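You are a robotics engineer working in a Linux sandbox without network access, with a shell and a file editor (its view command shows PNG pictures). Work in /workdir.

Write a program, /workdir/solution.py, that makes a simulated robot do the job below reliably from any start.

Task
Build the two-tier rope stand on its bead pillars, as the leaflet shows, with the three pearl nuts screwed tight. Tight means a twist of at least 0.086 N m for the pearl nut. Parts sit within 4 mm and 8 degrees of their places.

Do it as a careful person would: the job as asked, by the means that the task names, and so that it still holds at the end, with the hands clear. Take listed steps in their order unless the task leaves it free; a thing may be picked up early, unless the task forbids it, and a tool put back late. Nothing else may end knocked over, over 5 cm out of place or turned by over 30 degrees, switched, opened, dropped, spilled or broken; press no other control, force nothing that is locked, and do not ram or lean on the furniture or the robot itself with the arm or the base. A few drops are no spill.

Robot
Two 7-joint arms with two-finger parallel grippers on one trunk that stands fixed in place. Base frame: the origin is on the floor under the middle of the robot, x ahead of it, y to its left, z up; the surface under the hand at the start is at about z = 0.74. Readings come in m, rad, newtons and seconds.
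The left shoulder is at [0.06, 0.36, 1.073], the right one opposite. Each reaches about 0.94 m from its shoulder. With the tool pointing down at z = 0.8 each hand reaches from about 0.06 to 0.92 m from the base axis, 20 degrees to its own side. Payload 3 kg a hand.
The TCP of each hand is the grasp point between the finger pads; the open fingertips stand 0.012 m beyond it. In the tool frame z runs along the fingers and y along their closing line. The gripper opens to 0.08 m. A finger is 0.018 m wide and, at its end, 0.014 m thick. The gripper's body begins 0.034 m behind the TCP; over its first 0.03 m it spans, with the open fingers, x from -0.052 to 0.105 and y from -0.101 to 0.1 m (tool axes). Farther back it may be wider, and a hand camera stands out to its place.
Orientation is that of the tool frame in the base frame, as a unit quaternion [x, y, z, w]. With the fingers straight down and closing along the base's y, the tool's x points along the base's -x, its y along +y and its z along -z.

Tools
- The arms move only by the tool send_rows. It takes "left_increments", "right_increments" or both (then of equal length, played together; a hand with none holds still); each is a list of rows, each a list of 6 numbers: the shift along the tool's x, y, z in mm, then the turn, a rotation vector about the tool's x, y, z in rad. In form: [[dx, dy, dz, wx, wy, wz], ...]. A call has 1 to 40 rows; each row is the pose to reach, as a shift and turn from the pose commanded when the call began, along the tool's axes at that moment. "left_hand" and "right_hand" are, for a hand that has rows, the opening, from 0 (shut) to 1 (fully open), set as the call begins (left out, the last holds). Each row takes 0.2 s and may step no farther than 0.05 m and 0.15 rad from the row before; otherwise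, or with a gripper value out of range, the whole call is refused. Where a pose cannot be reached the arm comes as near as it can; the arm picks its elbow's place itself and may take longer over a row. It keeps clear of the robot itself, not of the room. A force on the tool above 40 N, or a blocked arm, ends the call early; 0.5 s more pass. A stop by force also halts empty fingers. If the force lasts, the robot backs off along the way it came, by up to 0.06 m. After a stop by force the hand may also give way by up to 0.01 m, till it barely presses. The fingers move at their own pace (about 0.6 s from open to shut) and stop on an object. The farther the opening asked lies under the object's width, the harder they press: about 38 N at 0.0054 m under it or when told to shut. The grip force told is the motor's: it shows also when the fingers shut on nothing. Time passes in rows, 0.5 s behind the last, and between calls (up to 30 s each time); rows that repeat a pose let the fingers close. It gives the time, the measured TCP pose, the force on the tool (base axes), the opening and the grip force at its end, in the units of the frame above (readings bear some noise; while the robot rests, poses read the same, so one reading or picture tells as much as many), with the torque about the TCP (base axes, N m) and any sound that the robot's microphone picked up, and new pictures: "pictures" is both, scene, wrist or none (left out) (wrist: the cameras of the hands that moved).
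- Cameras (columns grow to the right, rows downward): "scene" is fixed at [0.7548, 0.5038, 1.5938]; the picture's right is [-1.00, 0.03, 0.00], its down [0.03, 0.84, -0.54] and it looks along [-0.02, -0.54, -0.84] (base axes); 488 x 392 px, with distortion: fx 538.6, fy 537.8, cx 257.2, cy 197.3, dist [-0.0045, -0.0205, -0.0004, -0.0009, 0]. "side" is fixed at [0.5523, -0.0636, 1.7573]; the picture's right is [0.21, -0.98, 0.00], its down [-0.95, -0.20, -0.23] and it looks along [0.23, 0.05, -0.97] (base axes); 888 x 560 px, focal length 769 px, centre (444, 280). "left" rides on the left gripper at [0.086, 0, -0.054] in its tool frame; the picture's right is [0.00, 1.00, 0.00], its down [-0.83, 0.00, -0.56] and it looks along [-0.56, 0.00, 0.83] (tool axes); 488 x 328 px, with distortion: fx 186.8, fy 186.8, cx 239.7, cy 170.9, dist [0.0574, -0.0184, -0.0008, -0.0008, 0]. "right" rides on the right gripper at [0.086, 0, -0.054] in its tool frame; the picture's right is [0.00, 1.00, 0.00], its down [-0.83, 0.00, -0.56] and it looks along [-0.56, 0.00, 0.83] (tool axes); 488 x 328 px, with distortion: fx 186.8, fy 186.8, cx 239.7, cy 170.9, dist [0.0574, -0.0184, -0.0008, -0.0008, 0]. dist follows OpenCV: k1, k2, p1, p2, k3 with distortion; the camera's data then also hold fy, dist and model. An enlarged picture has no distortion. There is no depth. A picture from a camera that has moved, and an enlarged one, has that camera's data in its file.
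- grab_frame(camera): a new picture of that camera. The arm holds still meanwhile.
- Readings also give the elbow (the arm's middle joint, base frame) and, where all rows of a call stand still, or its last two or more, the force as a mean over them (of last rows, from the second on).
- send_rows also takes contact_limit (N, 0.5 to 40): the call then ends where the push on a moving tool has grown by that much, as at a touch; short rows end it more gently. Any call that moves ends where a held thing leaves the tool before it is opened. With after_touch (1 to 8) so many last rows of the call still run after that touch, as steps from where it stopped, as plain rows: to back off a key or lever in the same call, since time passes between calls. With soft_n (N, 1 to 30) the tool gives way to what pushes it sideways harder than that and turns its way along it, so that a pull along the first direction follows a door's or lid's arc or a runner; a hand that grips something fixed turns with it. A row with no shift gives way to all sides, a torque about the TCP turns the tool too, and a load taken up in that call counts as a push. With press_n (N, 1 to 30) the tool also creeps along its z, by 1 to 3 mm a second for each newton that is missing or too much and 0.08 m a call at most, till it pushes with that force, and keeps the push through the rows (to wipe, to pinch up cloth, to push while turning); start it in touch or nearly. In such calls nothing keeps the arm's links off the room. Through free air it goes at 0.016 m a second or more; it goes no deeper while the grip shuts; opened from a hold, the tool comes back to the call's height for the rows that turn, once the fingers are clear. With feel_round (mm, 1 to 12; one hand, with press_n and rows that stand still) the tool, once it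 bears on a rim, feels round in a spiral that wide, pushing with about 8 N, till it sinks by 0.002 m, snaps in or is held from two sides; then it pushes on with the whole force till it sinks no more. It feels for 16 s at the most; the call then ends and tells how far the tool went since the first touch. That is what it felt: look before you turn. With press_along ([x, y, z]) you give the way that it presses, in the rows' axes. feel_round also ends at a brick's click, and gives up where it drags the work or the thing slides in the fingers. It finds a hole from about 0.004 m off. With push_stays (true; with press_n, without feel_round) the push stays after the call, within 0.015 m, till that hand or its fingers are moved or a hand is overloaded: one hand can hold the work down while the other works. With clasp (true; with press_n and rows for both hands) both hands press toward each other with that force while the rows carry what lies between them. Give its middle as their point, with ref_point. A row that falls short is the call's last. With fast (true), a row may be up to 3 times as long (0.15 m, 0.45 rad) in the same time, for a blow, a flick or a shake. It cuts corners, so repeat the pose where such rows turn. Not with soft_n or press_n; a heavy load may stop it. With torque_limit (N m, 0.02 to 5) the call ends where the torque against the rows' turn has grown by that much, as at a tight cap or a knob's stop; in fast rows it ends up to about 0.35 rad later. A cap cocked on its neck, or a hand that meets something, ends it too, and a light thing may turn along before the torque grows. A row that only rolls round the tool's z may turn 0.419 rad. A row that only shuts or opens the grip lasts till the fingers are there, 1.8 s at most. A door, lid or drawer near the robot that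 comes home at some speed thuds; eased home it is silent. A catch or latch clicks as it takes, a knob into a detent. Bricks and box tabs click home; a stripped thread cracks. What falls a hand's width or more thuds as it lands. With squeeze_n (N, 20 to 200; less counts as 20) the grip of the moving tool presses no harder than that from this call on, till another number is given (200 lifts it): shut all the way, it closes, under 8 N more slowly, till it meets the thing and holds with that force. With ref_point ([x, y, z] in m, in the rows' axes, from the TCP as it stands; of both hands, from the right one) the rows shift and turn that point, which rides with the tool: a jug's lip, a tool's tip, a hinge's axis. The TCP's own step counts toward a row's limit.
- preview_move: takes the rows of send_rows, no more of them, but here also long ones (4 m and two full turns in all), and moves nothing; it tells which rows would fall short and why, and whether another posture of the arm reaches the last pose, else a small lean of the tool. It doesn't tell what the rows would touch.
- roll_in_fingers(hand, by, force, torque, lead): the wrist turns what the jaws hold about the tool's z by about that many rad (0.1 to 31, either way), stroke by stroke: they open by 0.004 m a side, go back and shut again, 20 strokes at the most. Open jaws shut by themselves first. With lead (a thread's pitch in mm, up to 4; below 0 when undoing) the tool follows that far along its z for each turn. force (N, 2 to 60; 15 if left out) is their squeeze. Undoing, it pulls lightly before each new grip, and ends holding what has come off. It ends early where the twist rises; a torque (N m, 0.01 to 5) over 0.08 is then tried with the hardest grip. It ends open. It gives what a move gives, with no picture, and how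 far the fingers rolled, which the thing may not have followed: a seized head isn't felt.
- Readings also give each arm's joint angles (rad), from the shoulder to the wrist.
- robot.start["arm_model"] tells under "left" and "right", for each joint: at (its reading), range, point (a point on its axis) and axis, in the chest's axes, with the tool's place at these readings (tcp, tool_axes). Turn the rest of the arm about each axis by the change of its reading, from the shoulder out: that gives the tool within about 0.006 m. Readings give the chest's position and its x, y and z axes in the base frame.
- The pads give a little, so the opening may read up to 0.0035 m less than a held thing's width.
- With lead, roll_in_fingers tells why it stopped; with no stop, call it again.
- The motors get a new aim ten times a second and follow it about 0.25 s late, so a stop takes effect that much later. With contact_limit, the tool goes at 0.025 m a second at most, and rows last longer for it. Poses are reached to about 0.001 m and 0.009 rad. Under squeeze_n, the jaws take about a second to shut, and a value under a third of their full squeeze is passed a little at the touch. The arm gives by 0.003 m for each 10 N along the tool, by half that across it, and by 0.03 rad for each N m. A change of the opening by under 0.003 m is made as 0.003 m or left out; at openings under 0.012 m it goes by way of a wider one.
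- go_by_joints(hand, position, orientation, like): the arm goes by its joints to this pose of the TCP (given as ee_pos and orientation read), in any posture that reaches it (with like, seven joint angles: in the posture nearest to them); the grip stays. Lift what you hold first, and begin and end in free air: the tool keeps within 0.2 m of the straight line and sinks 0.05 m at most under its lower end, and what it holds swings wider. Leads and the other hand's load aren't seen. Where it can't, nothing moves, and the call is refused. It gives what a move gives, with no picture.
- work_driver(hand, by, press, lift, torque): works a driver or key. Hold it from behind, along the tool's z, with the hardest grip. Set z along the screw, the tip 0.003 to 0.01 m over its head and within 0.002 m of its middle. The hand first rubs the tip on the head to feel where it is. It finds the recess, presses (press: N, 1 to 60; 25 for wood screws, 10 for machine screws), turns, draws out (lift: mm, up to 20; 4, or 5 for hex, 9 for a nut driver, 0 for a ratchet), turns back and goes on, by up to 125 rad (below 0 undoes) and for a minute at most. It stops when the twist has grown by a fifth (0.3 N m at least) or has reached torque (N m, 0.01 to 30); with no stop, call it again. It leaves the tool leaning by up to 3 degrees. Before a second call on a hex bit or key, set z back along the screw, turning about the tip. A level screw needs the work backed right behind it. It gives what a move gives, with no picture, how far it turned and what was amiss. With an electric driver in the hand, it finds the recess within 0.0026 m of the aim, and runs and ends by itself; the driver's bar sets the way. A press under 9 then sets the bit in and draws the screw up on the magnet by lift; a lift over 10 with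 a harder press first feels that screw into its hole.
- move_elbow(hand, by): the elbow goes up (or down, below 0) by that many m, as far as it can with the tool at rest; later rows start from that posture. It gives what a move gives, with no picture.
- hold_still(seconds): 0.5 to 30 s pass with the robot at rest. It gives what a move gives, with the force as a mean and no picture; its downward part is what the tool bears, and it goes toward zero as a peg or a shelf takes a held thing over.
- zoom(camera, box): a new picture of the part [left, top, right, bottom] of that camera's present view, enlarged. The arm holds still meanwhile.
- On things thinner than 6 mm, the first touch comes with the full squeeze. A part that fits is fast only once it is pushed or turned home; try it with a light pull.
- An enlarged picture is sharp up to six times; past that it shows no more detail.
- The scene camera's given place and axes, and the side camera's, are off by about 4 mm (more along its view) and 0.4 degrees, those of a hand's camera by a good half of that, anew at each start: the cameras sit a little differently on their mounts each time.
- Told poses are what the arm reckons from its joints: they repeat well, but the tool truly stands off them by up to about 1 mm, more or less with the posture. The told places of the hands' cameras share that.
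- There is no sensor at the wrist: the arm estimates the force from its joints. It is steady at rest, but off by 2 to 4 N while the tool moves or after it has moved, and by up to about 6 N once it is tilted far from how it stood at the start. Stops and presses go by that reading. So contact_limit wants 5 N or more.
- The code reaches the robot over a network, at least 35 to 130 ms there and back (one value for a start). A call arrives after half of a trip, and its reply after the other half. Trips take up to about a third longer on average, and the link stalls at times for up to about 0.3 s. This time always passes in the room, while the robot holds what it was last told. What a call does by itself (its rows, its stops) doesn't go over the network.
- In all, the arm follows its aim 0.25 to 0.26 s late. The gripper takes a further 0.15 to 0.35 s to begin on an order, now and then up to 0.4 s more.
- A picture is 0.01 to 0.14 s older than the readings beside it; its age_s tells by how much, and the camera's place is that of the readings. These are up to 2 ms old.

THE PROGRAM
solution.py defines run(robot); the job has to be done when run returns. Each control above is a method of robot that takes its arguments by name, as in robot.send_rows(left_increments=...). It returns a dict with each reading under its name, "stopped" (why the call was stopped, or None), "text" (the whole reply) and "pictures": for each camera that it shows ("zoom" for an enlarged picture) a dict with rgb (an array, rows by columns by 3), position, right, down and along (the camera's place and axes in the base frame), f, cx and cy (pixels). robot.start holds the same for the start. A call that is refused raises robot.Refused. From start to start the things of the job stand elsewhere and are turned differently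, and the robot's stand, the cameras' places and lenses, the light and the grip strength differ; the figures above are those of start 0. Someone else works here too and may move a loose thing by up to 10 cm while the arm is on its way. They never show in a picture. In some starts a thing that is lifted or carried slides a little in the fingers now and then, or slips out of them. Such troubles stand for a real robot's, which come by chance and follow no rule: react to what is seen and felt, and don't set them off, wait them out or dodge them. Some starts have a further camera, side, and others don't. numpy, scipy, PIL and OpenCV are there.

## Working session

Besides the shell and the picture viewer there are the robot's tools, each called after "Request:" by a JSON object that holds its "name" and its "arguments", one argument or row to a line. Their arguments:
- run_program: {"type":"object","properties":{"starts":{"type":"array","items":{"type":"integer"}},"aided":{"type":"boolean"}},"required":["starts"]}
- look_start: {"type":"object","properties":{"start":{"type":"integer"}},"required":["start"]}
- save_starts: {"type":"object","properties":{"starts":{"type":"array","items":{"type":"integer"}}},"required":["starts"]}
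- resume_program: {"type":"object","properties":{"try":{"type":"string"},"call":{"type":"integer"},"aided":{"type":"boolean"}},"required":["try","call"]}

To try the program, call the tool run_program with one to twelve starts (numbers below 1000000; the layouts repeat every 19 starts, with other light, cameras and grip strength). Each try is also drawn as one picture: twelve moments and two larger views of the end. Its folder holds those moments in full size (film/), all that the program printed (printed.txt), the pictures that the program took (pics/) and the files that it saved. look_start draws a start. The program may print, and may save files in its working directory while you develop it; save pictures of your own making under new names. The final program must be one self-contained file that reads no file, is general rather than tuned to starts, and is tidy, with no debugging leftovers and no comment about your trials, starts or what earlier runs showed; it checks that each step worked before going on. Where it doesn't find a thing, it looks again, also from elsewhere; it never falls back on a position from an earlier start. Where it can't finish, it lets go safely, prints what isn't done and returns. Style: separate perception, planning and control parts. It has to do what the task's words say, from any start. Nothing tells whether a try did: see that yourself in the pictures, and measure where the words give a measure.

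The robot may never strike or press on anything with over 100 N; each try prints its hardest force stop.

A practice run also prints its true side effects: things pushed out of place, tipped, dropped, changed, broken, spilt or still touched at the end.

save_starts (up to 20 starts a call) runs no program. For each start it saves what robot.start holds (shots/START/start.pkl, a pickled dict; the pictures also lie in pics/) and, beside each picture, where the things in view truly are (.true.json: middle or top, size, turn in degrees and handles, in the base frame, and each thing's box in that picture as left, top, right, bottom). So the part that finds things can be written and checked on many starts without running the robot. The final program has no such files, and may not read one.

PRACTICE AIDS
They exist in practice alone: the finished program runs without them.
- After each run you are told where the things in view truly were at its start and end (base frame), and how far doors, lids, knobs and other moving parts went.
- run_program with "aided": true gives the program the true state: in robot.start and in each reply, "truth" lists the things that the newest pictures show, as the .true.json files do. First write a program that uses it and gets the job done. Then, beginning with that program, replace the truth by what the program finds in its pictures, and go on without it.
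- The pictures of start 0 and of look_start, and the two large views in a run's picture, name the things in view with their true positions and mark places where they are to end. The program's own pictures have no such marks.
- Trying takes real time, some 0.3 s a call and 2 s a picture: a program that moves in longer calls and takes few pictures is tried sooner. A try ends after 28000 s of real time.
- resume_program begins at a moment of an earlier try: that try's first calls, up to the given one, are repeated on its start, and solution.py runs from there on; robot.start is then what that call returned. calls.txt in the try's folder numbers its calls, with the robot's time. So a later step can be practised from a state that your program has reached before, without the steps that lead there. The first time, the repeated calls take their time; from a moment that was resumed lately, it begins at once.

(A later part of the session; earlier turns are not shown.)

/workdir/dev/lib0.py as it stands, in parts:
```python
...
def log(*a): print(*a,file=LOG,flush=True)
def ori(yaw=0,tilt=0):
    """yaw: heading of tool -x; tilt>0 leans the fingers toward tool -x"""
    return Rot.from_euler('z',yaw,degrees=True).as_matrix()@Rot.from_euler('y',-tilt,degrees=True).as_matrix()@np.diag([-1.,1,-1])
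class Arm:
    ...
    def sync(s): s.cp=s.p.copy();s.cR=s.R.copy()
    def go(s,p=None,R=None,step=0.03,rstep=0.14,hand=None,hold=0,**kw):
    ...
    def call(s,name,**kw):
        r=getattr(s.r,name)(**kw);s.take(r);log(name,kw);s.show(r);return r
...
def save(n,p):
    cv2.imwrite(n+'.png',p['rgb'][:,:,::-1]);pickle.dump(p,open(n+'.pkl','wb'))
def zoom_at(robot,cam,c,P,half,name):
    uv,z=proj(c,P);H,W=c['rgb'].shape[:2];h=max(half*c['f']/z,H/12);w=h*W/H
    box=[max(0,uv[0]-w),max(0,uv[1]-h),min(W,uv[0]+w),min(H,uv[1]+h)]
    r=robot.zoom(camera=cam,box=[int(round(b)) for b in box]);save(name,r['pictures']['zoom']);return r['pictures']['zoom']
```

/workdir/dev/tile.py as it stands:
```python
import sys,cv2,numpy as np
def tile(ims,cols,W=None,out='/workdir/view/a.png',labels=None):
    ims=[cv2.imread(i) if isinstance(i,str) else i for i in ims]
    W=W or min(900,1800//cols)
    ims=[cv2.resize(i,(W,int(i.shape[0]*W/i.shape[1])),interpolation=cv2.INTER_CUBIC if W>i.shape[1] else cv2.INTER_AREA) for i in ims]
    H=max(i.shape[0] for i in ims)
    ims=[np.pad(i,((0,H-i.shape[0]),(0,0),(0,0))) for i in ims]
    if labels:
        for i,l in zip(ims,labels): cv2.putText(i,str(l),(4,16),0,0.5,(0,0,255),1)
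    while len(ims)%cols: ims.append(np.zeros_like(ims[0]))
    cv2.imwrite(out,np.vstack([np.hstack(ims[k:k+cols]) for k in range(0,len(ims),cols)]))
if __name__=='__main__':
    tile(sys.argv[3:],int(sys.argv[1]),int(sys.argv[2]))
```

```bash
cd /workdir/runs/006_start8; sed -n '10,18p;46,66p' log.txt | sed 's/"left joints allow[^"]*"//; s/ tq \[[^]]*\]//' | cut -c1-330;  python3 ../../dev/tile.py 4 480 b0.png bz0.png b3.png bz3.png b5.png bz5.png  b6.png film/11*.png
```

```text
--- bead 0 [0.725 0.25  0.762]
left t 21.3 p [0.6951 0.2504 0.9006] err [0.1 0.4 0.6] [ 0.  4. -2.] f [-0.5  2.1 -0.3] w 0.045 0.0 q [0.096, 0.494, 0.08, 1.838, -0.051, 0.815, 0.201] None []
left t 22.7 p [0.7255 0.2503 0.8014] err [0.5 0.3 0.4] [ 0.  2. -2.] f [-0.6  1.4  0.6] w 0.045 0.0 q [0.106, 0.75, 0.065, 1.688, -0.066, 0.707, 0.201] None []
left t 24.9 p [0.7251 0.2505 0.7657] err [ 0.1  0.5 -0.3] [ 0.  2. -2.] f [-0.9  1.   0.3] w 0.045 0.1 q [0.11, 0.822, 0.059, 1.667, -0.07, 0.654, 0.202] None []
left t 27.1 p [0.7251 0.2505 0.7659] err [ 0.1  0.5 -0.1] [ 0.  2. -2.] f [-0.6  0.5 -0.8] w 0.0296 22.7 q [0.11, 0.822, 0.059, 1.667, -0.07, 0.654, 0.202] None []
left t 28.8 p [0.7053 0.2507 0.89  ] err [ 0.3  0.7 -0. ] [ 0.  2. -2.] f [-0.3  1.8 -1.8] w 0.0296 22.9 q [0.101, 0.536, 0.073, 1.798, -0.051, 0.812, 0.197] None []
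left t 31.4 p [ 0.7437 -0.0299  0.8776] err [0.7 1.1 0.6] [-0. -6.  0.] f [-1.3  1.6 -1.2] w 0.0296 23.1 q [0.464, 1.035, 0.103, 0.955, -0.098, 1.152, 0.555] None []
left t 34.2 p [ 0.7431 -0.0304  0.8287] err [0.1 0.6 0.7] [-2. -6.  0.] f [0.4 1.4 0. ] w 0.0296 22.7 q [0.466, 1.108, 0.098, 0.948, -0.099, 1.084, 0.555] None []
left t 36.2 p [ 0.7431 -0.0304  0.8287] err [0.1 0.6 0.7] [-2. -6.  0.] f [0.4 1.5 0.2] w 0.0396 0.0 q [0.466, 1.108, 0.098, 0.948, -0.099, 1.084, 0.555] None []
left t 87.0 p [ 0.7429 -0.0305  0.8778] err [-0.1  0.5  0.8] [-0. -4. -0.] f [-1.   1.7 -0.6] w 0.0296 22.5 q [0.468, 1.031, 0.094, 0.958, -0.089, 1.152, 0.552] None []
left t 89.7 p [ 0.7433 -0.0305  0.8286] err [0.3 0.5 0.6] [-2. -4.  0.] f [-0.8  0.7  1. ] w 0.0296 22.7 q [0.471, 1.112, 0.089, 0.941, -0.091, 1.089, 0.552] None []
left t 91.5 p [ 0.7433 -0.0305  0.8286] err [0.3 0.5 0.6] [-2. -4.  0.] f [-0.8  0.7  1. ] w 0.0396 0.0 q [0.471, 1.112, 0.089, 0.941, -0.091, 1.089, 0.552] None []
left t 92.8 p [ 0.7435 -0.0304  0.8995] err [ 0.5  0.6 -0.5] [-2. -2.  0.] f [-1.3  0.1 -1.1] w 0.0396 0.1 q [0.469, 1.009, 0.093, 0.942, -0.086, 1.19, 0.55] None []
--- bead 4 [0.795 0.11  0.762]
left t 95.2 p [0.7648 0.1095 0.8994] err [-0.2 -0.5 -0.6] [-2. -4.  0.] f [-0.2  0.5 -1.1] w 0.0447 0.0 q [0.288, 0.815, 0.077, 1.288, -0.065, 1.037, 0.372] None []
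left t 97.3 p [0.7954 0.1108 0.8019] err [0.4 0.8 0.9] [-2. -4.  0.] f [-0.7  0.  -1. ] w 0.0447 0.0 q [0.288, 1.1, 0.065, 1.033, -0.068, 1.007, 0.354] None []
left t 99.4 p [0.7953 0.1105 0.7669] err [0.3 0.5 0.9] [-2. -4.  0.] f [-0.3  1.4 -0.5] w 0.0447 0.2 q [0.291, 1.173, 0.061, 0.993, -0.068, 0.976, 0.353] None []
left t 101.8 p [0.7951 0.1105 0.7666] err [0.1 0.5 0.6] [-2. -4.  0.] f [-0.5  1.3 -0.1] w 0.0296 22.8 q [0.291, 1.173, 0.061, 0.993, -0.068, 0.974, 0.354] None []
left t 103.4 p [0.7756 0.1108 0.8902] err [0.6 0.8 0.2] [-0. -2. -0.] f [-0.6  1.1 -1.9] w 0.0296 22.7 q [0.288, 0.869, 0.07, 1.218, -0.061, 1.056, 0.363] None []
left t 105.2 p [0.6775 0.008  0.8778] err [0.5 0.9 0.8] [-2. -4.  0.] f [1.2 0.7 0. ] w 0.0296 22.7 q [0.442, 0.717, 0.094, 1.524, -0.079, 0.901, 0.56] None []
left t 108.0 p [0.6776 0.0076 0.8287] err [0.6 0.5 0.7] [-2. -4.  0.] f [-1.8  1.6  1.2] w 0.0296 22.9 q [0.449, 0.799, 0.087, 1.517, -0.086, 0.826, 0.565] None []
left t 109.8 p [0.6776 0.0075 0.8288] err [0.6 0.4 0.8] [-2. -4.  0.] f [-2.   1.8  1.2] w 0.0396 0.1 q [0.449, 0.799, 0.087, 1.517, -0.086, 0.826, 0.565] None []
left t 111.1 p [0.6771 0.0076 0.9005] err [0.1 0.5 0.5] [-2. -4.  0.] f [-0.7  0.3 -0.6] w 0.0396 0.1 q [0.443, 0.682, 0.094, 1.518, -0.075, 0.939, 0.56] None []
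--- bead 5 [0.865 0.25  0.762]
left t 116.4 p [0.8059 0.2082 0.9003] err [-28.3 -41.9   0.3] [  71.   -2. -533.] f [-0.4 -0.1  0.1] w 0.0447 0.1 q [1.012, 1.34, -1.358, 1.405, 1.482, 1.23, 2.072] None ['left hand out of reach, approached as far as the arm can: row 19 (row 19: joint 7 at its end (1 is at the shoulder); short by 0.013 m and 0.122 rad)', ]
left t 118.2 p [0.8138 0.2041 0.8709] err [-50.4 -46.   70. ] [  70.  -11. -542.] f [ 0.1  1.1 -1.2] w 0.0447 0.1 q [0.993, 1.426, -1.372, 1.363, 1.567, 1.227, 2.07] None ['left hand out of reach, approached as far as the arm can: row 2 (row 2: joint 7 at its end (1 is at the shoulder); short by 0.021 m and 0.0 rad)', ]
left t 120.2 p [0.8143 0.2064 0.8366] err [-49.9 -43.7  70.7] [  70.  -11. -542.] f [-0.1  1.4  0.6] w 0.0447 0.0 q [0.976, 1.456, -1.323, 1.347, 1.587, 1.176, 2.061] None []
left t 123.2 p [0.8143 0.2062 0.8367] err [-49.9 -43.9  70.8] [  70.   -9. -542.] f [-0.3  1.4  0.4] w 0.0 9.9 q [0.976, 1.456, -1.323, 1.347, 1.587, 1.176, 2.061] None []
left t 124.9 p [0.7937 0.2084 0.9604] err [-50.5 -41.7  70.4] [  70.  -11. -542.] f [-0.4  0.  -1.5] w 0.0 9.5 q [1.072, 1.307, -1.475, 1.461, 1.48, 1.33, 2.059] None []
left t 127.0 p [0.6358 0.1134 0.9427] err [-40.4 182.4  65.8] [  70.   -9. -546.] f [-1.1  1.6 -0.6] w 0.0 9.4 q [1.641, 1.452, -1.63, 1.998, 1.618, 1.396, 2.073] None ['left hand out of reach, approached as far as the arm can: row 7 (row 7: joint 7 at its end (1 is at the shoulder); short by 0.009 m and 0.017 rad)', ]
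```

View /workdir/view/a.png

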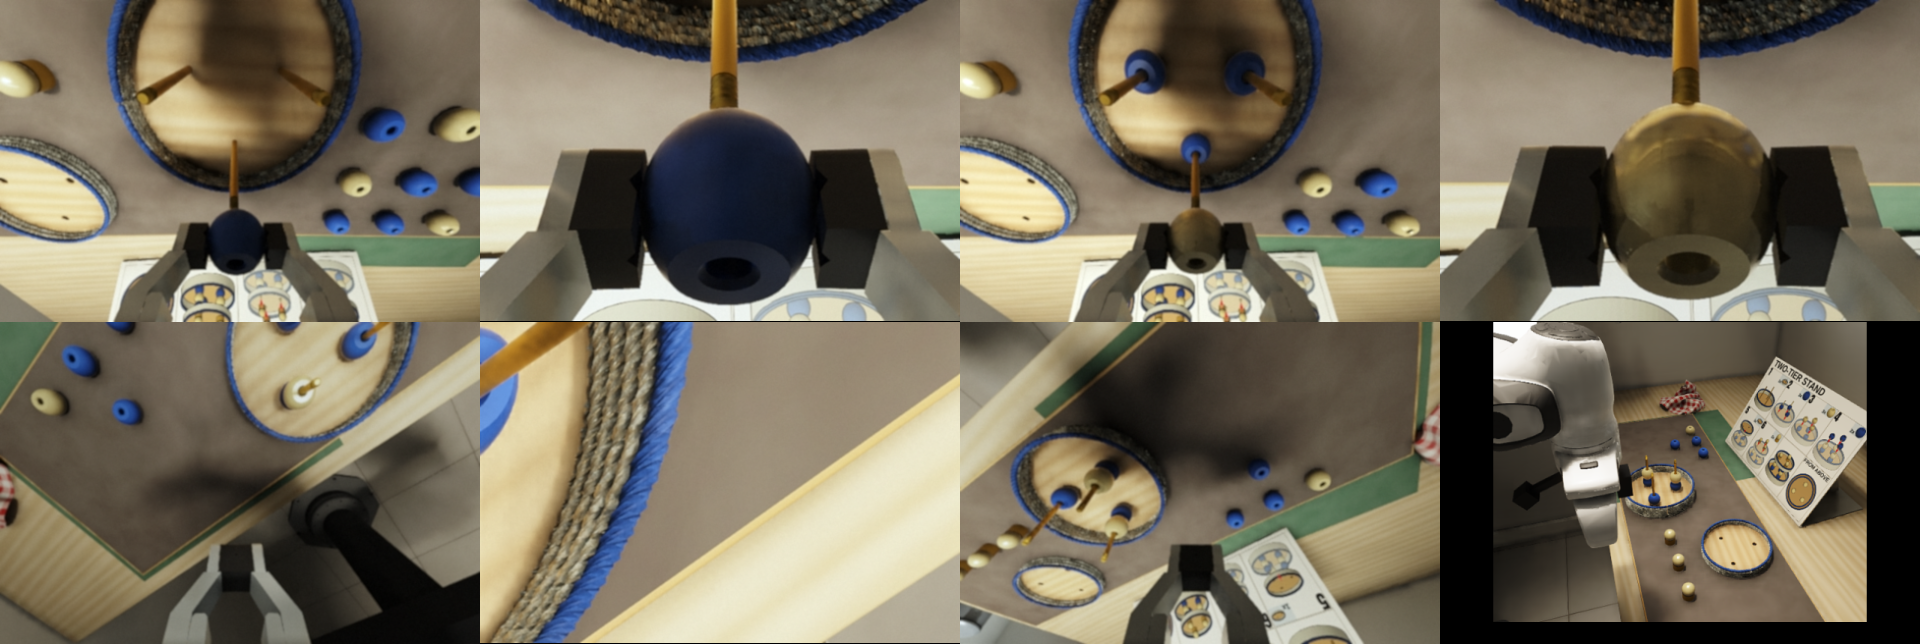

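```bash
cd /workdir; grep -n " 11[01]\.[0-9] s" runs/006_start8/calls.txt; cat > dev/e5.py <<'E'
def T(r,name): return [np.array(t['centre']) for t in r['truth'] if t['name']==name]
def tl(r,k): log([(t['name'][-9:],t['centre'],t.get('tilt'),t.get('yaw')) for t in r['truth'] if k in t['name']])
def run(robot):
    L,R=Arm(robot,'left'),Arm(robot,'right');L.cR=ori(0,0);R.cR=ori(0,0)
    sc=robot.grab_frame(camera='scene')['pictures']['scene']
    big=np.array([0.699,-0.031,0.801]);small=np.array([.82,-.265,.76])
    rods=[np.r_[big[:2]+0.044*np.array([np.cos(a),np.sin(a)]),0.852] for a in np.radians([0,120,240])]
    for k,b in zip([5,6,7,8],np.array([[.865,.25,.762],[.795,.18,.762],[.865,.18,.762],[.865,.11,.762]])):
        rod=rods[k%3];d=np.hypot(b[0]-.06,b[1]-.36);hd=np.degrees(np.arctan2(b[1]-.36,b[0]-.06))
        O=ori(0,0) if d<0.79 else ori(hd+180,-(15 if d<0.82 else 27))
        g=b+[0,0,0.001]-O[:,2]*0.003
        log('--- bead',k,b)
        if k<8:L.go([0.72,0.15,0.92],ori(-90,0))
        L.go([g[0]-0.03,g[1],0.9],O,hand=0.56);L.go(g+[0,0,.035],pictures='wrist');save(f'p{k}',L.last['pictures']['left']);L.go(g,contact_limit=6);L.go(hand=0,hold=4,squeeze_n=25)
        L.go([g[0]-.02,g[1],0.89]);off=g-b
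        r=L.go(rod+off+[0,0,0.013+0.008],pictures='wrist');save(f'b{k}',r['pictures']['left'])
        zoom_at(robot,'left',r['pictures']['left'],rod+[0,0,0.015],0.03,f'bz{k}')
        L.go(rod+off+[0,0,-0.026 if d<0.79 else -0.012],contact_limit=6)
        L.go(hand=0.5,hold=4);L.go(np.r_[L.cp[:2],0.9])
    r=L.go([0.55,0.3,0.98],pictures='scene');tl(r,'l');zoom_at(robot,'scene',sc,big,0.1,'stack')
    big=T(r,'large rope tray')[0]
    g=np.array([small[0]-0.075,small[1],0.770])
    R.go(g+[0,0,.125],ori(90,0),hand=0.3);R.go(g+[0,0,.03]);R.go(g,contact_limit=6);R.go(hand=0,hold=4,squeeze_n=60)
    r=R.go(g+[0,0,0.115],pictures='both');save('t0',r['pictures']['right']);tl(r,'tray')
    g=np.array([big[0]-0.075,big[1],0.770+0.103+0.006])
    r=R.go(g,pictures='both');save('t1',r['pictures']['right']);tl(r,'tray')
    r=R.go(g-[0,0,0.035],contact_limit=6,pictures='both');save('t2',r['pictures']['right']);tl(r,'tray')
    R.go(hand=0.25,hold=4);r=R.go(R.cp+[0,0,.07],pictures='scene');tl(r,'tray');zoom_at(robot,'scene',sc,big,0.1,'tray')
E
cat dev/lib0.py dev/e5.py > solution.py
```

```text
58:58 111.1 s send_rows
```

Request:
{"name": "resume_program", "arguments": {
  "try": "006_start8",
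  "call": 58,
  "aided": true
}}

```text
start 8: the program ran to its end; ended at 217 s after 56 calls; force stops 0; side effects: none; picture: runs/007_start8/film.png
truly, at the start (base frame, m): large rope tray middle [0.8, -0.05, 0.801], turned -90.0 degrees; small rope tray middle [0.82, -0.265, 0.76], turned -90.0 degrees; pillar bead middle [0.865, 0.11, 0.762], turned -90.0 degrees; pillar bead middle [0.795, 0.18, 0.762], turned -90.0 degrees; pillar bead middle [0.725, 0.25, 0.762], turned -90.0 degrees; pillar pearl middle [0.795, 0.11, 0.762], turned -90.0 degrees; pillar pearl middle [0.725, 0.18, 0.762], turned -90.0 degrees; pillar pearl middle [0.865, 0.25, 0.762], turned -90.0 degrees; pillar bead middle [0.725, 0.11, 0.762], turned -90.0 degrees; pillar bead middle [0.865, 0.18, 0.762], turned -90.0 degrees; pillar bead middle [0.795, 0.25, 0.762], turned -90.0 degrees; pearl nut middle [0.685, -0.2, 0.767], turned -90.0 degrees; pearl nut middle [0.685, -0.275, 0.767], turned -90.0 degrees; pearl nut middle [0.685, -0.35, 0.767], turned -90.0 degrees; brown work board middle [0.755, -0.05, 0.744], turned -90.0 degrees
truly, at the end (base frame, m): large rope tray middle [0.699, -0.031, 0.801], turned -90.0 degrees; small rope tray middle [0.698, -0.032, 0.848], turned -91.0 degrees; pillar bead middle [0.678, -0.07, 0.824], turned -90.0 degrees; pillar bead middle [0.743, -0.031, 0.824], turned -90.0 degrees; pillar bead middle [0.743, -0.031, 0.772], turned -89.0 degrees; pillar pearl middle [0.676, 0.007, 0.798], turned -88.0 degrees; pillar pearl middle [0.743, -0.031, 0.798], turned -89.0 degrees; pillar pearl middle [0.677, -0.07, 0.798], turned -91.0 degrees; pillar bead middle [0.678, 0.006, 0.772], turned -86.0 degrees; pillar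 bead middle [0.677, 0.007, 0.824], turned -90.0 degrees; pillar bead middle [0.678, -0.07, 0.772], turned -90.0 degrees; pearl nut middle [0.685, -0.2, 0.767], turned -90.0 degrees; pearl nut middle [0.685, -0.275, 0.767], turned -90.0 degrees; pearl nut middle [0.685, -0.35, 0.767], turned -90.0 degrees; brown work board middle [0.755, -0.05, 0.744], turned -90.0 degrees
```

```bash
cd /workdir/runs/007_start8; sed -n '35,100p' log.txt | sed 's/"[a-z]* joints allow[^"]*"//; s/ tq \[[^]]*\]//' | cut -c1-230;  python3 ../../dev/tile.py 4 480 p8.png b8.png bz8.png bz5.png stack.png t0.png t1.png t2.png tray.png; tail -3 calls.txt
```

```text
left t 180.0 p [0.8333 0.1106 0.9006] err [-0.4  0.2  0.6] [ 1. -0.  4.] f [-0.7 -0.7 -1.1] w 0.0451 0.0 q [-0.086, 0.929, 0.518, 1.372, -0.726, 0.525, -2.724] None []
left t 181.6 p [0.8636 0.1096 0.8001] err [-0.1 -0.8 -0.6] [ 0. -1. -2.] f [-1.2  0.7 -0.7] w 0.0451 0.1 q [0.0, 1.223, 0.466, 1.077, -0.738, 0.501, -2.789] None []
left t 183.6 p [0.8636 0.11   0.7658] err [-0.1 -0.4  0.1] [ 0. -1. -2.] f [-0.3  1.5  0.7] w 0.0451 0.0 q [0.021, 1.304, 0.449, 1.009, -0.742, 0.476, -2.796] None []
left t 185.8 p [0.8634 0.1097 0.7654] err [-0.3 -0.7 -0.3] [ 0. -1. -2.] f [-0.2  2.9  0.4] w 0.0289 23.5 q [0.023, 1.304, 0.449, 1.009, -0.744, 0.476, -2.796] None []
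left t 187.6 p [0.8437 0.1101 0.8892] err [ 0.  -0.3 -0.8] [ 0. -1. -2.] f [-0.1  0.6 -0.3] w 0.0289 23.2 q [-0.068, 0.981, 0.513, 1.306, -0.721, 0.534, -2.754] None []
left t 190.1 p [ 0.6755 -0.0692  0.8765] err [-0.2 -0.5 -0.2] [ 2. -1. -2.] f [-0.2  1.4 -1.4] w 0.0289 22.6 q [0.267, 0.757, 0.38, 1.653, -0.909, 0.443, -2.182] None []
left t 192.3 p [ 0.6753 -0.0695  0.8428] err [-0.4 -0.8 -0.9] [ 0. -1. -2.] f [-0.1  1.  -0.1] w 0.0289 22.5 q [0.297, 0.819, 0.337, 1.627, -0.953, 0.4, -2.138] None []
left t 194.2 p [ 0.6753 -0.0695  0.8428] err [-0.4 -0.8 -0.9] [ 1. -1. -4.] f [-0.2  1.3 -0.1] w 0.0399 0.0 q [0.297, 0.819, 0.339, 1.627, -0.953, 0.4, -2.138] None []
left t 195.2 p [ 0.6758 -0.0691  0.8989] err [ 0.1 -0.4 -1.1] [ 3.  1. -2.] f [ 0.   0.4 -1.7] w 0.0399 0.1 q [0.244, 0.721, 0.412, 1.663, -0.876, 0.471, -2.217] None []
left t 199.1 p [0.5494 0.2994 0.9792] err [-0.6 -0.6 -0.8] [ 3. -1. -4.] f [-1.6 -0.2 -0.8] w 0.0399 0.1 q [0.22, -0.136, -0.056, 2.672, 0.374, 0.147, -3.643] None []
[('rope tray', [0.699, -0.031, 0.801], 0, -90.0), ('rope tray', [0.82, -0.265, 0.76], 0, -90.0), ('llar bead', [0.677, -0.07, 0.824], 0, -90.0), ('llar bead', [0.743, -0.031, 0.824], 0, -90.0), ('llar bead', [0.743, -0.031, 0.772]
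right t 202.3 p [ 0.7443 -0.265   0.8955] err [-0.7  0.   0.5] [4. 4. 3.] f [ 0.9 -1.3  1.1] w 0.0235 0.0 q [-0.03, 0.641, 0.197, 1.618, -0.147, 0.901, -1.351] None []
right t 203.8 p [ 0.7447 -0.2648  0.8007] err [-0.3  0.2  0.7] [ 3. -0. -3.] f [-0.3 -0.8  0.4] w 0.0235 0.1 q [-0.014, 0.806, 0.175, 1.602, -0.178, 0.749, -1.328] None []
right t 205.6 p [ 0.7449 -0.265   0.7701] err [-0.1  0.   0.1] [ 4.  1. -3.] f [-0.2 -0.7  0.9] w 0.0235 0.1 q [-0.007, 0.867, 0.166, 1.58, -0.187, 0.712, -1.325] None []
right t 207.8 p [ 0.7448 -0.265   0.7702] err [-0.2  0.   0.2] [ 4.  1. -3.] f [-0.2 -0.8  1. ] w 0.0066 28.9 q [-0.007, 0.867, 0.166, 1.581, -0.187, 0.71, -1.323] None []
right t 209.2 p [ 0.7444 -0.2648  0.884 ] err [-0.6  0.2 -1. ] [ 4.  7. -3.] f [-0.7 -1.3 -0.8] w 0.0065 29.4 q [-0.035, 0.66, 0.204, 1.618, -0.155, 0.885, -1.34] None []
[('rope tray', [0.699, -0.031, 0.801], 0, -90.0), ('rope tray', [0.819, -0.266, 0.874], 0, -91.0)]
right t 211.7 p [ 0.6235 -0.0313  0.8785] err [-0.5 -0.3 -0.5] [3. 3. 3.] f [-0.2 -2.5 -0.1] w 0.0065 29.2 q [0.304, 0.564, 0.246, 1.808, -0.178, 0.792, -0.934] None []
[('rope tray', [0.699, -0.031, 0.801], 0, -90.0), ('rope tray', [0.698, -0.032, 0.869], 0, -91.0)]
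right t 213.6 p [ 0.6238 -0.031   0.8577] err [-0.2  0.  13.7] [4. 1. 3.] f [-1.7 -2.6  0.1] w 0.0066 28.3 q [0.307, 0.602, 0.239, 1.806, -0.19, 0.756, -0.929] stopped in row 2 (right hand): the force on the tool changed by as muc
[('rope tray', [0.699, -0.031, 0.801], 0, -90.0), ('rope tray', [0.699, -0.032, 0.849], 0, -91.0)]
right t 215.6 p [ 0.6238 -0.031   0.8577] err [0. 0. 0.] [0. 0. 0.] f [-1.4 -2.8 -0.3] w 0.0196 0.1 q [0.307, 0.6, 0.239, 1.806, -0.19, 0.756, -0.929] None []
right t 216.9 p [ 0.6231 -0.0306  0.9276] err [-0.7  0.4 -0.1] [0. 0. 0.] f [-0.6 -0.7  0.1] w 0.0196 0.0 q [0.288, 0.485, 0.269, 1.796, -0.155, 0.881, -0.949] None []
[('rope tray', [0.699, -0.031, 0.801], 0, -90.0), ('rope tray', [0.698, -0.032, 0.848], 0, -91.0)]
112 215.6 s send_rows
113 216.9 s send_rows
114 217.0 s zoom
```

View /workdir/view/a.png

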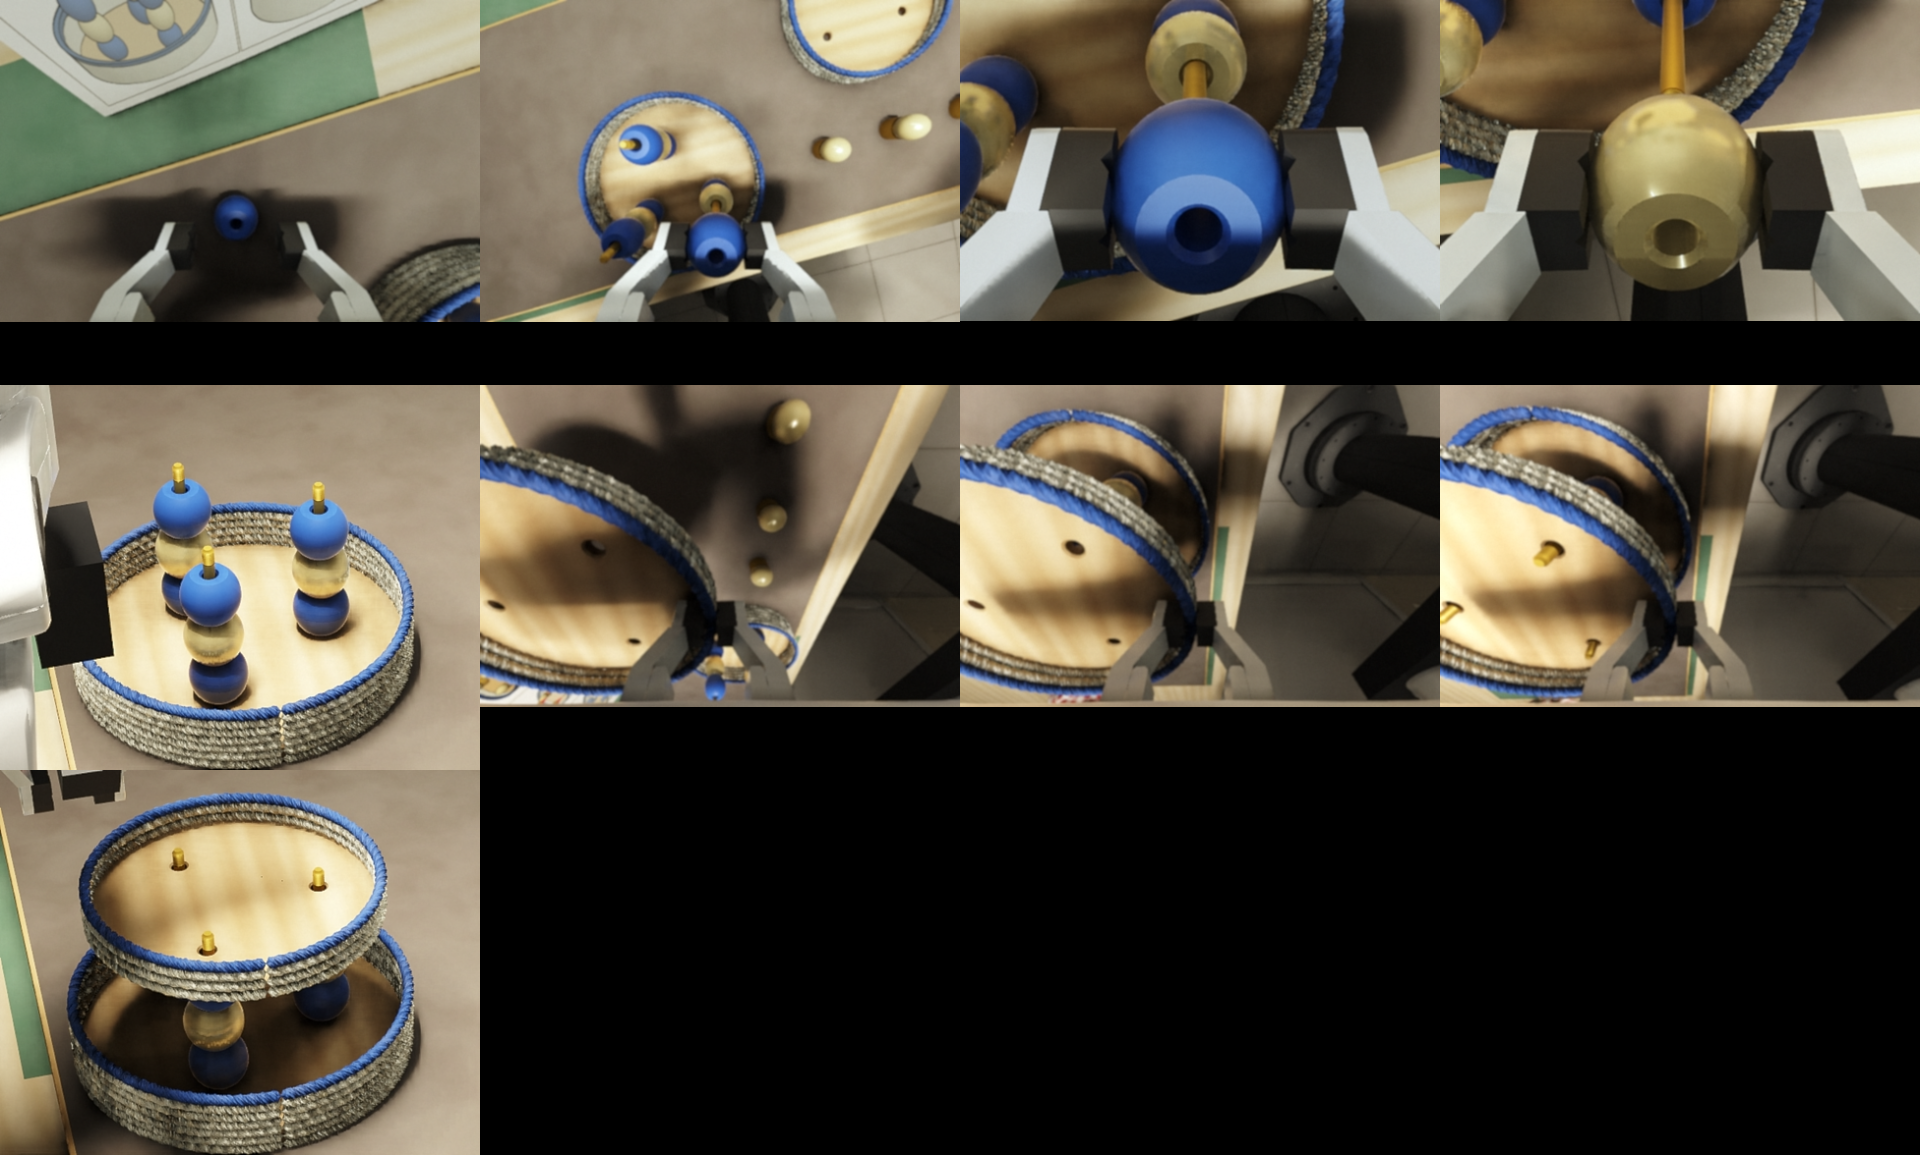

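```bash
cd /workdir; cat > dev/e6.py <<'E'
def tl(r,k): log([t for t in r['truth'] if k in t['name'] and t['centre'][2]>0.8])
def run(robot):
    L,R=Arm(robot,'left'),Arm(robot,'right');R.cR=ori(90,0)
    sc=robot.grab_frame(camera='scene')['pictures']['scene']
    big=np.array([0.699,-0.031,0.801])
    rods=[np.r_[big[:2]+0.044*np.array([np.cos(a),np.sin(a)]),0.852] for a in np.radians([0,120,240])]
    n=np.array([0.685,-0.2,0.780]);rod=rods[2]
    R.go([0.685,-0.2,0.92],ori(0,0),hand=0.5);R.go(n+[0,0,.03]);R.go(n,contact_limit=6);R.go(hand=0,hold=4,squeeze_n=25)
    R.go([0.685,-0.2,0.91]);R.go(rod+[0,0,0.031+0.012]);r=R.go(rod+[0,0,0.031+0.005],pictures='both');save('n0',r['pictures']['right']);tl(r,'nut')
    zoom_at(robot,'right',r['pictures']['right'],rod+[0,0,0.015],0.03,'nz0')
    r=R.go(rod+[0,0,0.031-0.008],contact_limit=5,step=0.002,pictures='scene');tl(r,'nut')
    zoom_at(robot,'right',robot.grab_frame(camera='right')['pictures']['right'],rod+[0,0,0.015],0.03,'nz1')
    for k in range(5):
        r=R.call('roll_in_fingers',hand='right',by=6.28 if k<2 else 15,lead=1.0,force=15,torque=0.1)
        r=robot.grab_frame(camera='scene');tl(r,'nut');tl(r,'tray')
        zoom_at(robot,'right',robot.grab_frame(camera='right')['pictures']['right'],rod+[0,0,0.015],0.03,f'nz{k+2}')
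        if 'tight' in R.last['text'] or 'twist' in R.last['text']: break
    R.sync();R.go(R.cp+[0,0,.06],pictures='scene');zoom_at(robot,'scene',sc,big+[0,0,.05],0.08,'end')
E
cat dev/lib0.py dev/e6.py > solution.py
```

```text
(no output)
```

Request:
{"name": "resume_program", "arguments": {
  "try": "007_start8",
  "call": 113,
  "aided": true
}}

```text
start 8: the program ran to its end; ended at 246 s after 34 calls; force stops 0; side effects: none; picture: runs/008_start8/film.png
truly, at the start (base frame, m): large rope tray middle [0.8, -0.05, 0.801], turned -90.0 degrees; small rope tray middle [0.82, -0.265, 0.76], turned -90.0 degrees; pillar bead middle [0.865, 0.11, 0.762], turned -90.0 degrees; pillar bead middle [0.795, 0.18, 0.762], turned -90.0 degrees; pillar bead middle [0.725, 0.25, 0.762], turned -90.0 degrees; pillar pearl middle [0.795, 0.11, 0.762], turned -90.0 degrees; pillar pearl middle [0.725, 0.18, 0.762], turned -90.0 degrees; pillar pearl middle [0.865, 0.25, 0.762], turned -90.0 degrees; pillar bead middle [0.725, 0.11, 0.762], turned -90.0 degrees; pillar bead middle [0.865, 0.18, 0.762], turned -90.0 degrees; pillar bead middle [0.795, 0.25, 0.762], turned -90.0 degrees; pearl nut middle [0.685, -0.2, 0.767], turned -90.0 degrees; pearl nut middle [0.685, -0.275, 0.767], turned -90.0 degrees; pearl nut middle [0.685, -0.35, 0.767], turned -90.0 degrees; brown work board middle [0.755, -0.05, 0.744], turned -90.0 degrees
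truly, at the end (base frame, m): large rope tray middle [0.698, -0.027, 0.801], turned -90.0 degrees; small rope tray middle [0.698, -0.026, 0.848], turned -90.0 degrees; pillar bead middle [0.676, -0.065, 0.824], turned -86.0 degrees; pillar bead middle [0.742, -0.027, 0.824], turned -91.0 degrees; pillar bead middle [0.742, -0.027, 0.772], turned -90.0 degrees; pillar pearl middle [0.676, 0.011, 0.798], turned -89.0 degrees; pillar pearl middle [0.742, -0.028, 0.798], turned -90.0 degrees; pillar pearl middle [0.676, -0.066, 0.798], turned -90.0 degrees; pillar bead middle [0.677, 0.011, 0.772], turned -86.0 degrees; pillar bead middle [0.677, 0.011, 0.824], turned -90.0 degrees; pillar bead middle [0.677, -0.065, 0.772], turned -89.0 degrees; pearl nut middle [0.685, -0.2, 0.767], turned -90.0 degrees; pearl nut middle [0.685, -0.275, 0.767], turned -90.0 degrees; pearl nut middle [0.685, -0.35, 0.767], turned -90.0 degrees; brown work board middle [0.755, -0.05, 0.744], turned -90.0 degrees; leaflet middle [1.075, -0.021, 0.873], turned -86.0 degrees
```

```bash
cd /workdir/runs/008_start8; cat log.txt | sed 's/"[a-z]* joints allow[^"]*"//; s/ q \[[^]]*\]//' | cut -c1-430 | head -24;  python3 ../../dev/tile.py 4 480 n0.png nz0.png nz1.png nz2.png end.png film/0[0-5]*
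```

```text
right t 220.1 p [ 0.6853 -0.1996  0.9199] err [ 0.3  0.4 -0.1] [ 2.  2. -4.] f [-0.7  0.9 -0.4] tq [ 0.02  0.   -0.09] w 0.0396 0.0 None []
right t 221.5 p [ 0.6862 -0.2012  0.8112] err [ 1.2 -1.2  1.2] [14.  0. -4.] f [-0.8 -4.3  4.6] tq [ 0.94 -0.12 -0.02] w 0.0396 0.0 None []
right t 222.7 p [ 0.6861 -0.2014  0.8085] err [ 1.1 -1.4 28.5] [20.  2.  4.] f [-0.1 -2.4  1.4] tq [ 0.45 -0.17  0.09] w 0.0396 0.1 stopped in row 1 (right hand): the force on the tool changed by as much as was asked; the commanded pose now lies on the row's line, as far along as the tool got [, "stopped in row 1 (right hand): the force on the tool changed by as much as was asked; the commanded pose now lies on the row's line,
right t 225.6 p [ 0.686  -0.2012  0.8092] err [-0.1  0.2  0.7] [-6.  2.  0.] f [ 1.2 -4.1  2.7] tq [ 0.64  0.05 -0.04] w 0.0 0.1 None []
right t 227.0 p [ 0.6837 -0.196   0.9091] err [-1.3  4.  -0.9] [-20.  -0.   0.] f [ 0.1 -0.8  0.5] tq [ 0.29 -0.02 -0.13] w 0.0 0.0 None []
right t 228.6 p [ 0.677  -0.0659  0.8921] err [ 0.   3.2 -2.9] [-22.  -0.  -2.] f [ 0.1 -1.8  0.6] tq [ 0.29 -0.16 -0.14] w 0.0 0.0 None []
right t 229.5 p [ 0.6769 -0.0659  0.8849] err [-0.1  3.2 -3.1] [-18.  -0.   0.] f [ 0.1 -1.3  1.1] tq [ 0.47 -0.06  0.17] w 0.0 0.1 None []
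[]
right t 231.7 p [ 0.6774 -0.0658  0.8724] err [ 0.4  3.3 -2.6] [-18.  -0.   0.] f [ 0.2 -0.7  1.2] tq [0.31 0.12 0.05] w 0.0 0.1 None []
[]
roll_in_fingers {'hand': 'right', 'by': 6.28, 'lead': 1.0, 'force': 15, 'torque': 0.1}
right t 234.1 p [ 0.6774 -0.0658  0.8723] err [ 0.4  3.3 -2.7] [-18.  -0.   0.] f [ 0.  -0.7  1.2] tq [0.3  0.1  0.05] w 0.0 0.0 the jaws are shut, and hold nothing ['fingers rolled: 0.0', 'strokes: 0', 'stopped: the jaws are shut, and hold nothing']
[]
[{'name': 'large rope tray', 'centre': [0.698, -0.027, 0.801], 'size': [0.184, 0.184, 0.104], 'yaw': -90.0, 'tilt': 0, 'foot_top_z': [0.749, 0.852]}, {'name': 'small rope tray', 'centre': [0.698, -0.026, 0.848], 'size': [0.156, 0.156, 0.023], 'yaw': -90.0, 'tilt': 0, 'foot_top_z': [0.837, 0.86]}]
roll_in_fingers {'hand': 'right', 'by': 6.28, 'lead': 1.0, 'force': 15, 'torque': 0.1}
right t 236.6 p [ 0.6774 -0.0658  0.8723] err [ 0.4  3.3 -2.7] [-18.  -0.   0.] f [ 0.  -0.7  1.3] tq [0.31 0.1  0.05] w 0.0 0.0 the jaws are shut, and hold nothing ['fingers rolled: 0.0', 'strokes: 0', 'stopped: the jaws are shut, and hold nothing']
[]
[{'name': 'large rope tray', 'centre': [0.698, -0.027, 0.801], 'size': [0.184, 0.184, 0.104], 'yaw': -90.0, 'tilt': 0, 'foot_top_z': [0.749, 0.852]}, {'name': 'small rope tray', 'centre': [0.698, -0.026, 0.848], 'size': [0.156, 0.156, 0.023], 'yaw': -90.0, 'tilt': 0, 'foot_top_z': [0.837, 0.86]}]
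roll_in_fingers {'hand': 'right', 'by': 15, 'lead': 1.0, 'force': 15, 'torque': 0.1}
right t 239.2 p [ 0.6774 -0.0658  0.8723] err [ 0.4  3.3 -2.7] [-18.  -0.   0.] f [ 0.  -0.7  1.2] tq [0.31 0.1  0.05] w 0.0 0.0 the jaws are shut, and hold nothing ['fingers rolled: 0.0', 'strokes: 0', 'stopped: the jaws are shut, and hold nothing']
[]
[{'name': 'large rope tray', 'centre': [0.698, -0.027, 0.801], 'size': [0.184, 0.184, 0.104], 'yaw': -90.0, 'tilt': 0, 'foot_top_z': [0.749, 0.852]}, {'name': 'small rope tray', 'centre': [0.698, -0.026, 0.848], 'size': [0.156, 0.156, 0.023], 'yaw': -90.0, 'tilt': 0, 'foot_top_z': [0.837, 0.86]}]
roll_in_fingers {'hand': 'right', 'by': 15, 'lead': 1.0, 'force': 15, 'torque': 0.1}
right t 241.8 p [ 0.6774 -0.0658  0.8723] err [ 0.4  3.3 -2.7] [-18.  -0.   0.] f [ 0.1 -0.7  1.2] tq [0.31 0.09 0.05] w 0.0 0.0 the jaws are shut, and hold nothing ['fingers rolled: 0.0', 'strokes: 0', 'stopped: the jaws are shut, and hold nothing']
```

View /workdir/view/a.png

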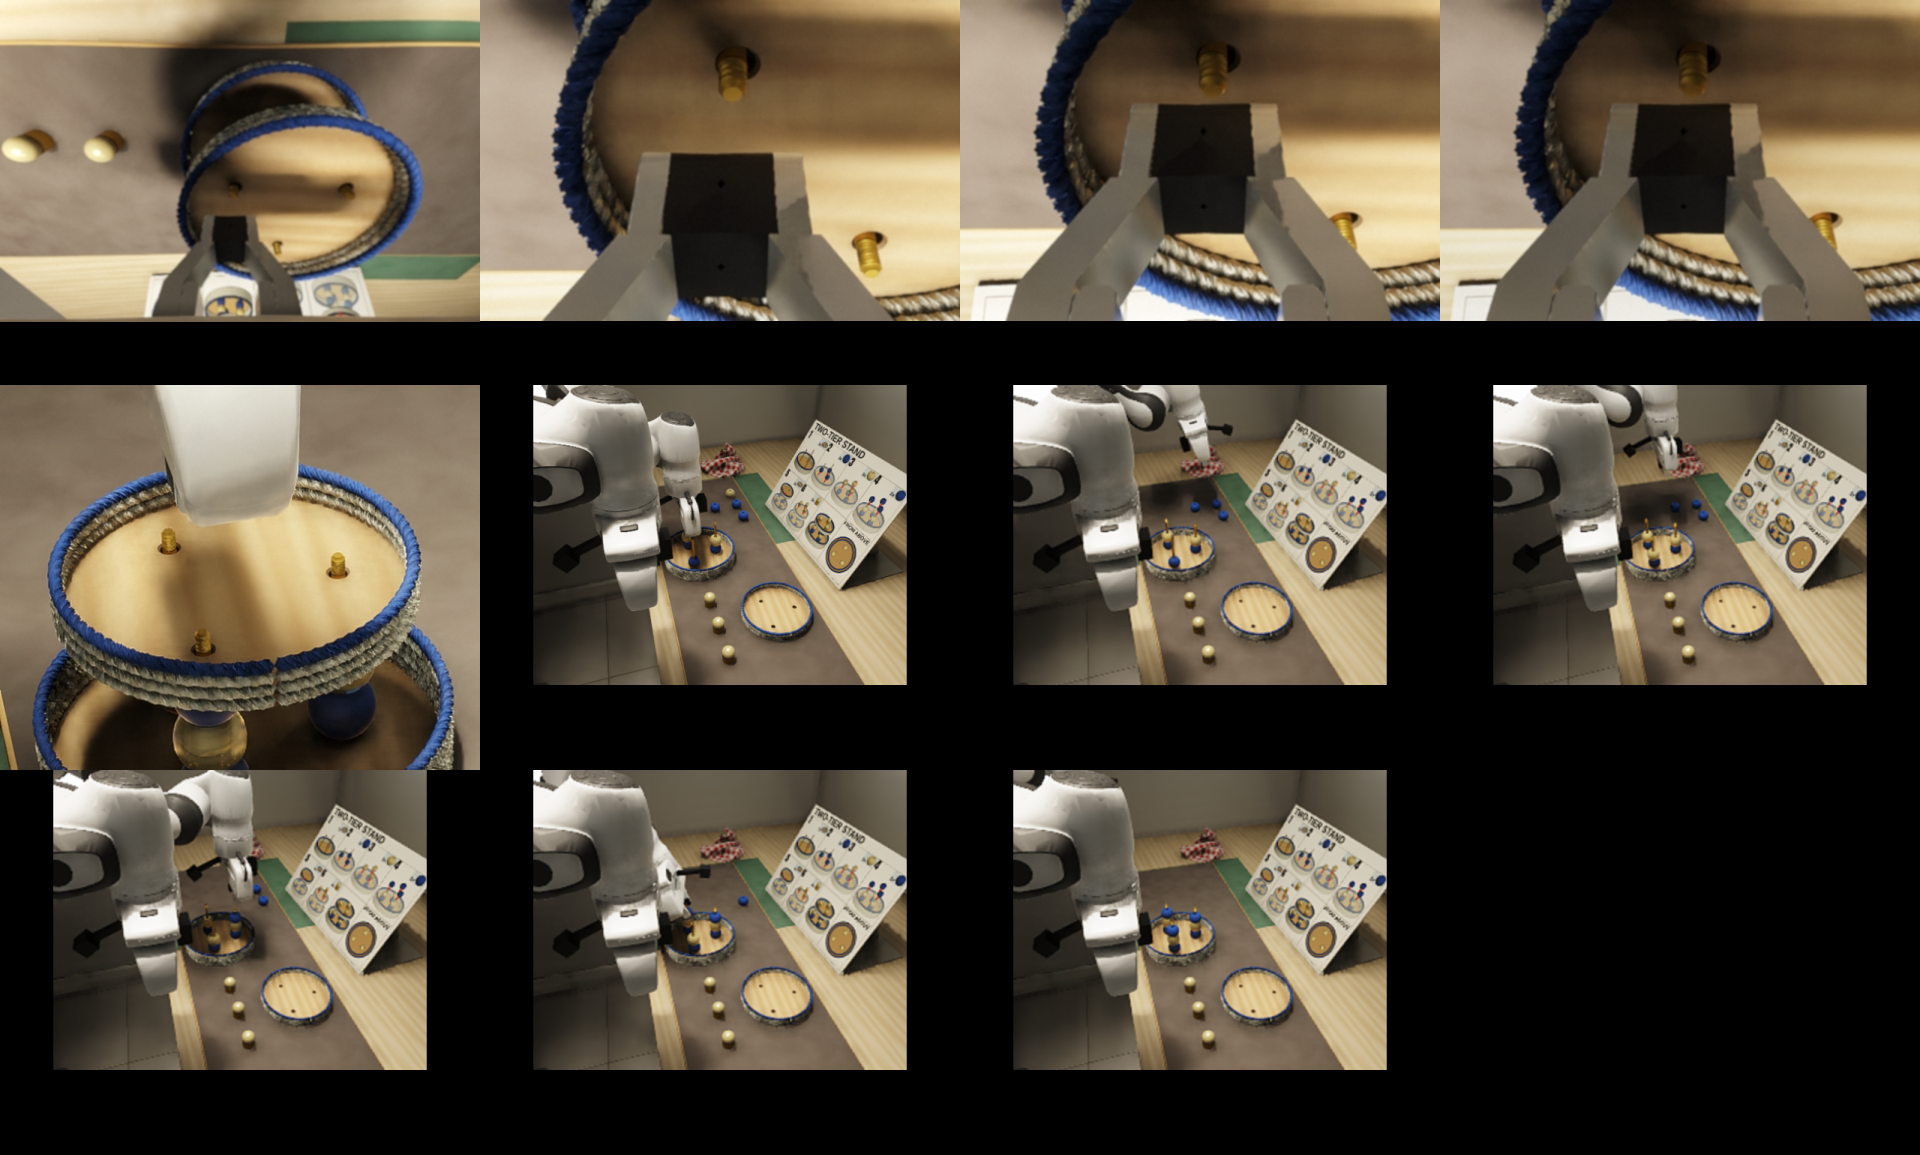

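```bash
cd /workdir; sed -i 's/R.go(\[0.685,-0.2,0.92\],ori(0,0),hand=0.5)/R.go([0.685,-0.2,0.92],ori(90,0),hand=0.5)/; s/R.go(rod+\[0,0,0.031+0.012\])/R.go(rod+[0,0,0.031+0.022],ori(0,0))/' dev/e6.py; cat dev/lib0.py dev/e6.py > solution.py
```

```text
(no output)
```

Request:
{"name": "resume_program", "arguments": {
  "try": "007_start8",
  "call": 113,
  "aided": true
}}

```text
start 8: the program ran to its end; ended at 433 s after 34 calls; force stops 0; side effects: none; picture: runs/009_start8/film.png
truly, at the start (base frame, m): large rope tray middle [0.8, -0.05, 0.801], turned -90.0 degrees; small rope tray middle [0.82, -0.265, 0.76], turned -90.0 degrees; pillar bead middle [0.865, 0.11, 0.762], turned -90.0 degrees; pillar bead middle [0.795, 0.18, 0.762], turned -90.0 degrees; pillar bead middle [0.725, 0.25, 0.762], turned -90.0 degrees; pillar pearl middle [0.795, 0.11, 0.762], turned -90.0 degrees; pillar pearl middle [0.725, 0.18, 0.762], turned -90.0 degrees; pillar pearl middle [0.865, 0.25, 0.762], turned -90.0 degrees; pillar bead middle [0.725, 0.11, 0.762], turned -90.0 degrees; pillar bead middle [0.865, 0.18, 0.762], turned -90.0 degrees; pillar bead middle [0.795, 0.25, 0.762], turned -90.0 degrees; pearl nut middle [0.685, -0.2, 0.767], turned -90.0 degrees; pearl nut middle [0.685, -0.275, 0.767], turned -90.0 degrees; pearl nut middle [0.685, -0.35, 0.767], turned -90.0 degrees; brown work board middle [0.755, -0.05, 0.744], turned -90.0 degrees
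truly, at the end (base frame, m): large rope tray middle [0.701, -0.071, 0.801], turned -155.0 degrees; small rope tray middle [0.7, -0.07, 0.848], turned -155.0 degrees; pillar bead middle [0.72, -0.111, 0.824], turned -155.0 degrees; pillar bead middle [0.72, -0.11, 0.772], turned -155.0 degrees; pillar pearl middle [0.727, -0.035, 0.798], turned -154.0 degrees; pillar pearl middle [0.72, -0.11, 0.798], turned -155.0 degrees; pillar pearl middle [0.658, -0.067, 0.798], turned -156.0 degrees; pillar bead middle [0.726, -0.035, 0.772], turned -151.0 degrees; pillar bead middle [0.727, -0.035, 0.824], turned -154.0 degrees; pillar bead middle [0.657, -0.067, 0.772], turned -155.0 degrees; pearl nut middle [0.657, -0.067, 0.861], turned -90.0 degrees; pearl nut middle [0.685, -0.275, 0.767], turned -90.0 degrees; pearl nut middle [0.685, -0.35, 0.767], turned -90.0 degrees; brown work board middle [0.755, -0.05, 0.744], turned -90.0 degrees; leaflet middle [1.075, -0.021, 0.873], turned -86.0 degrees
```

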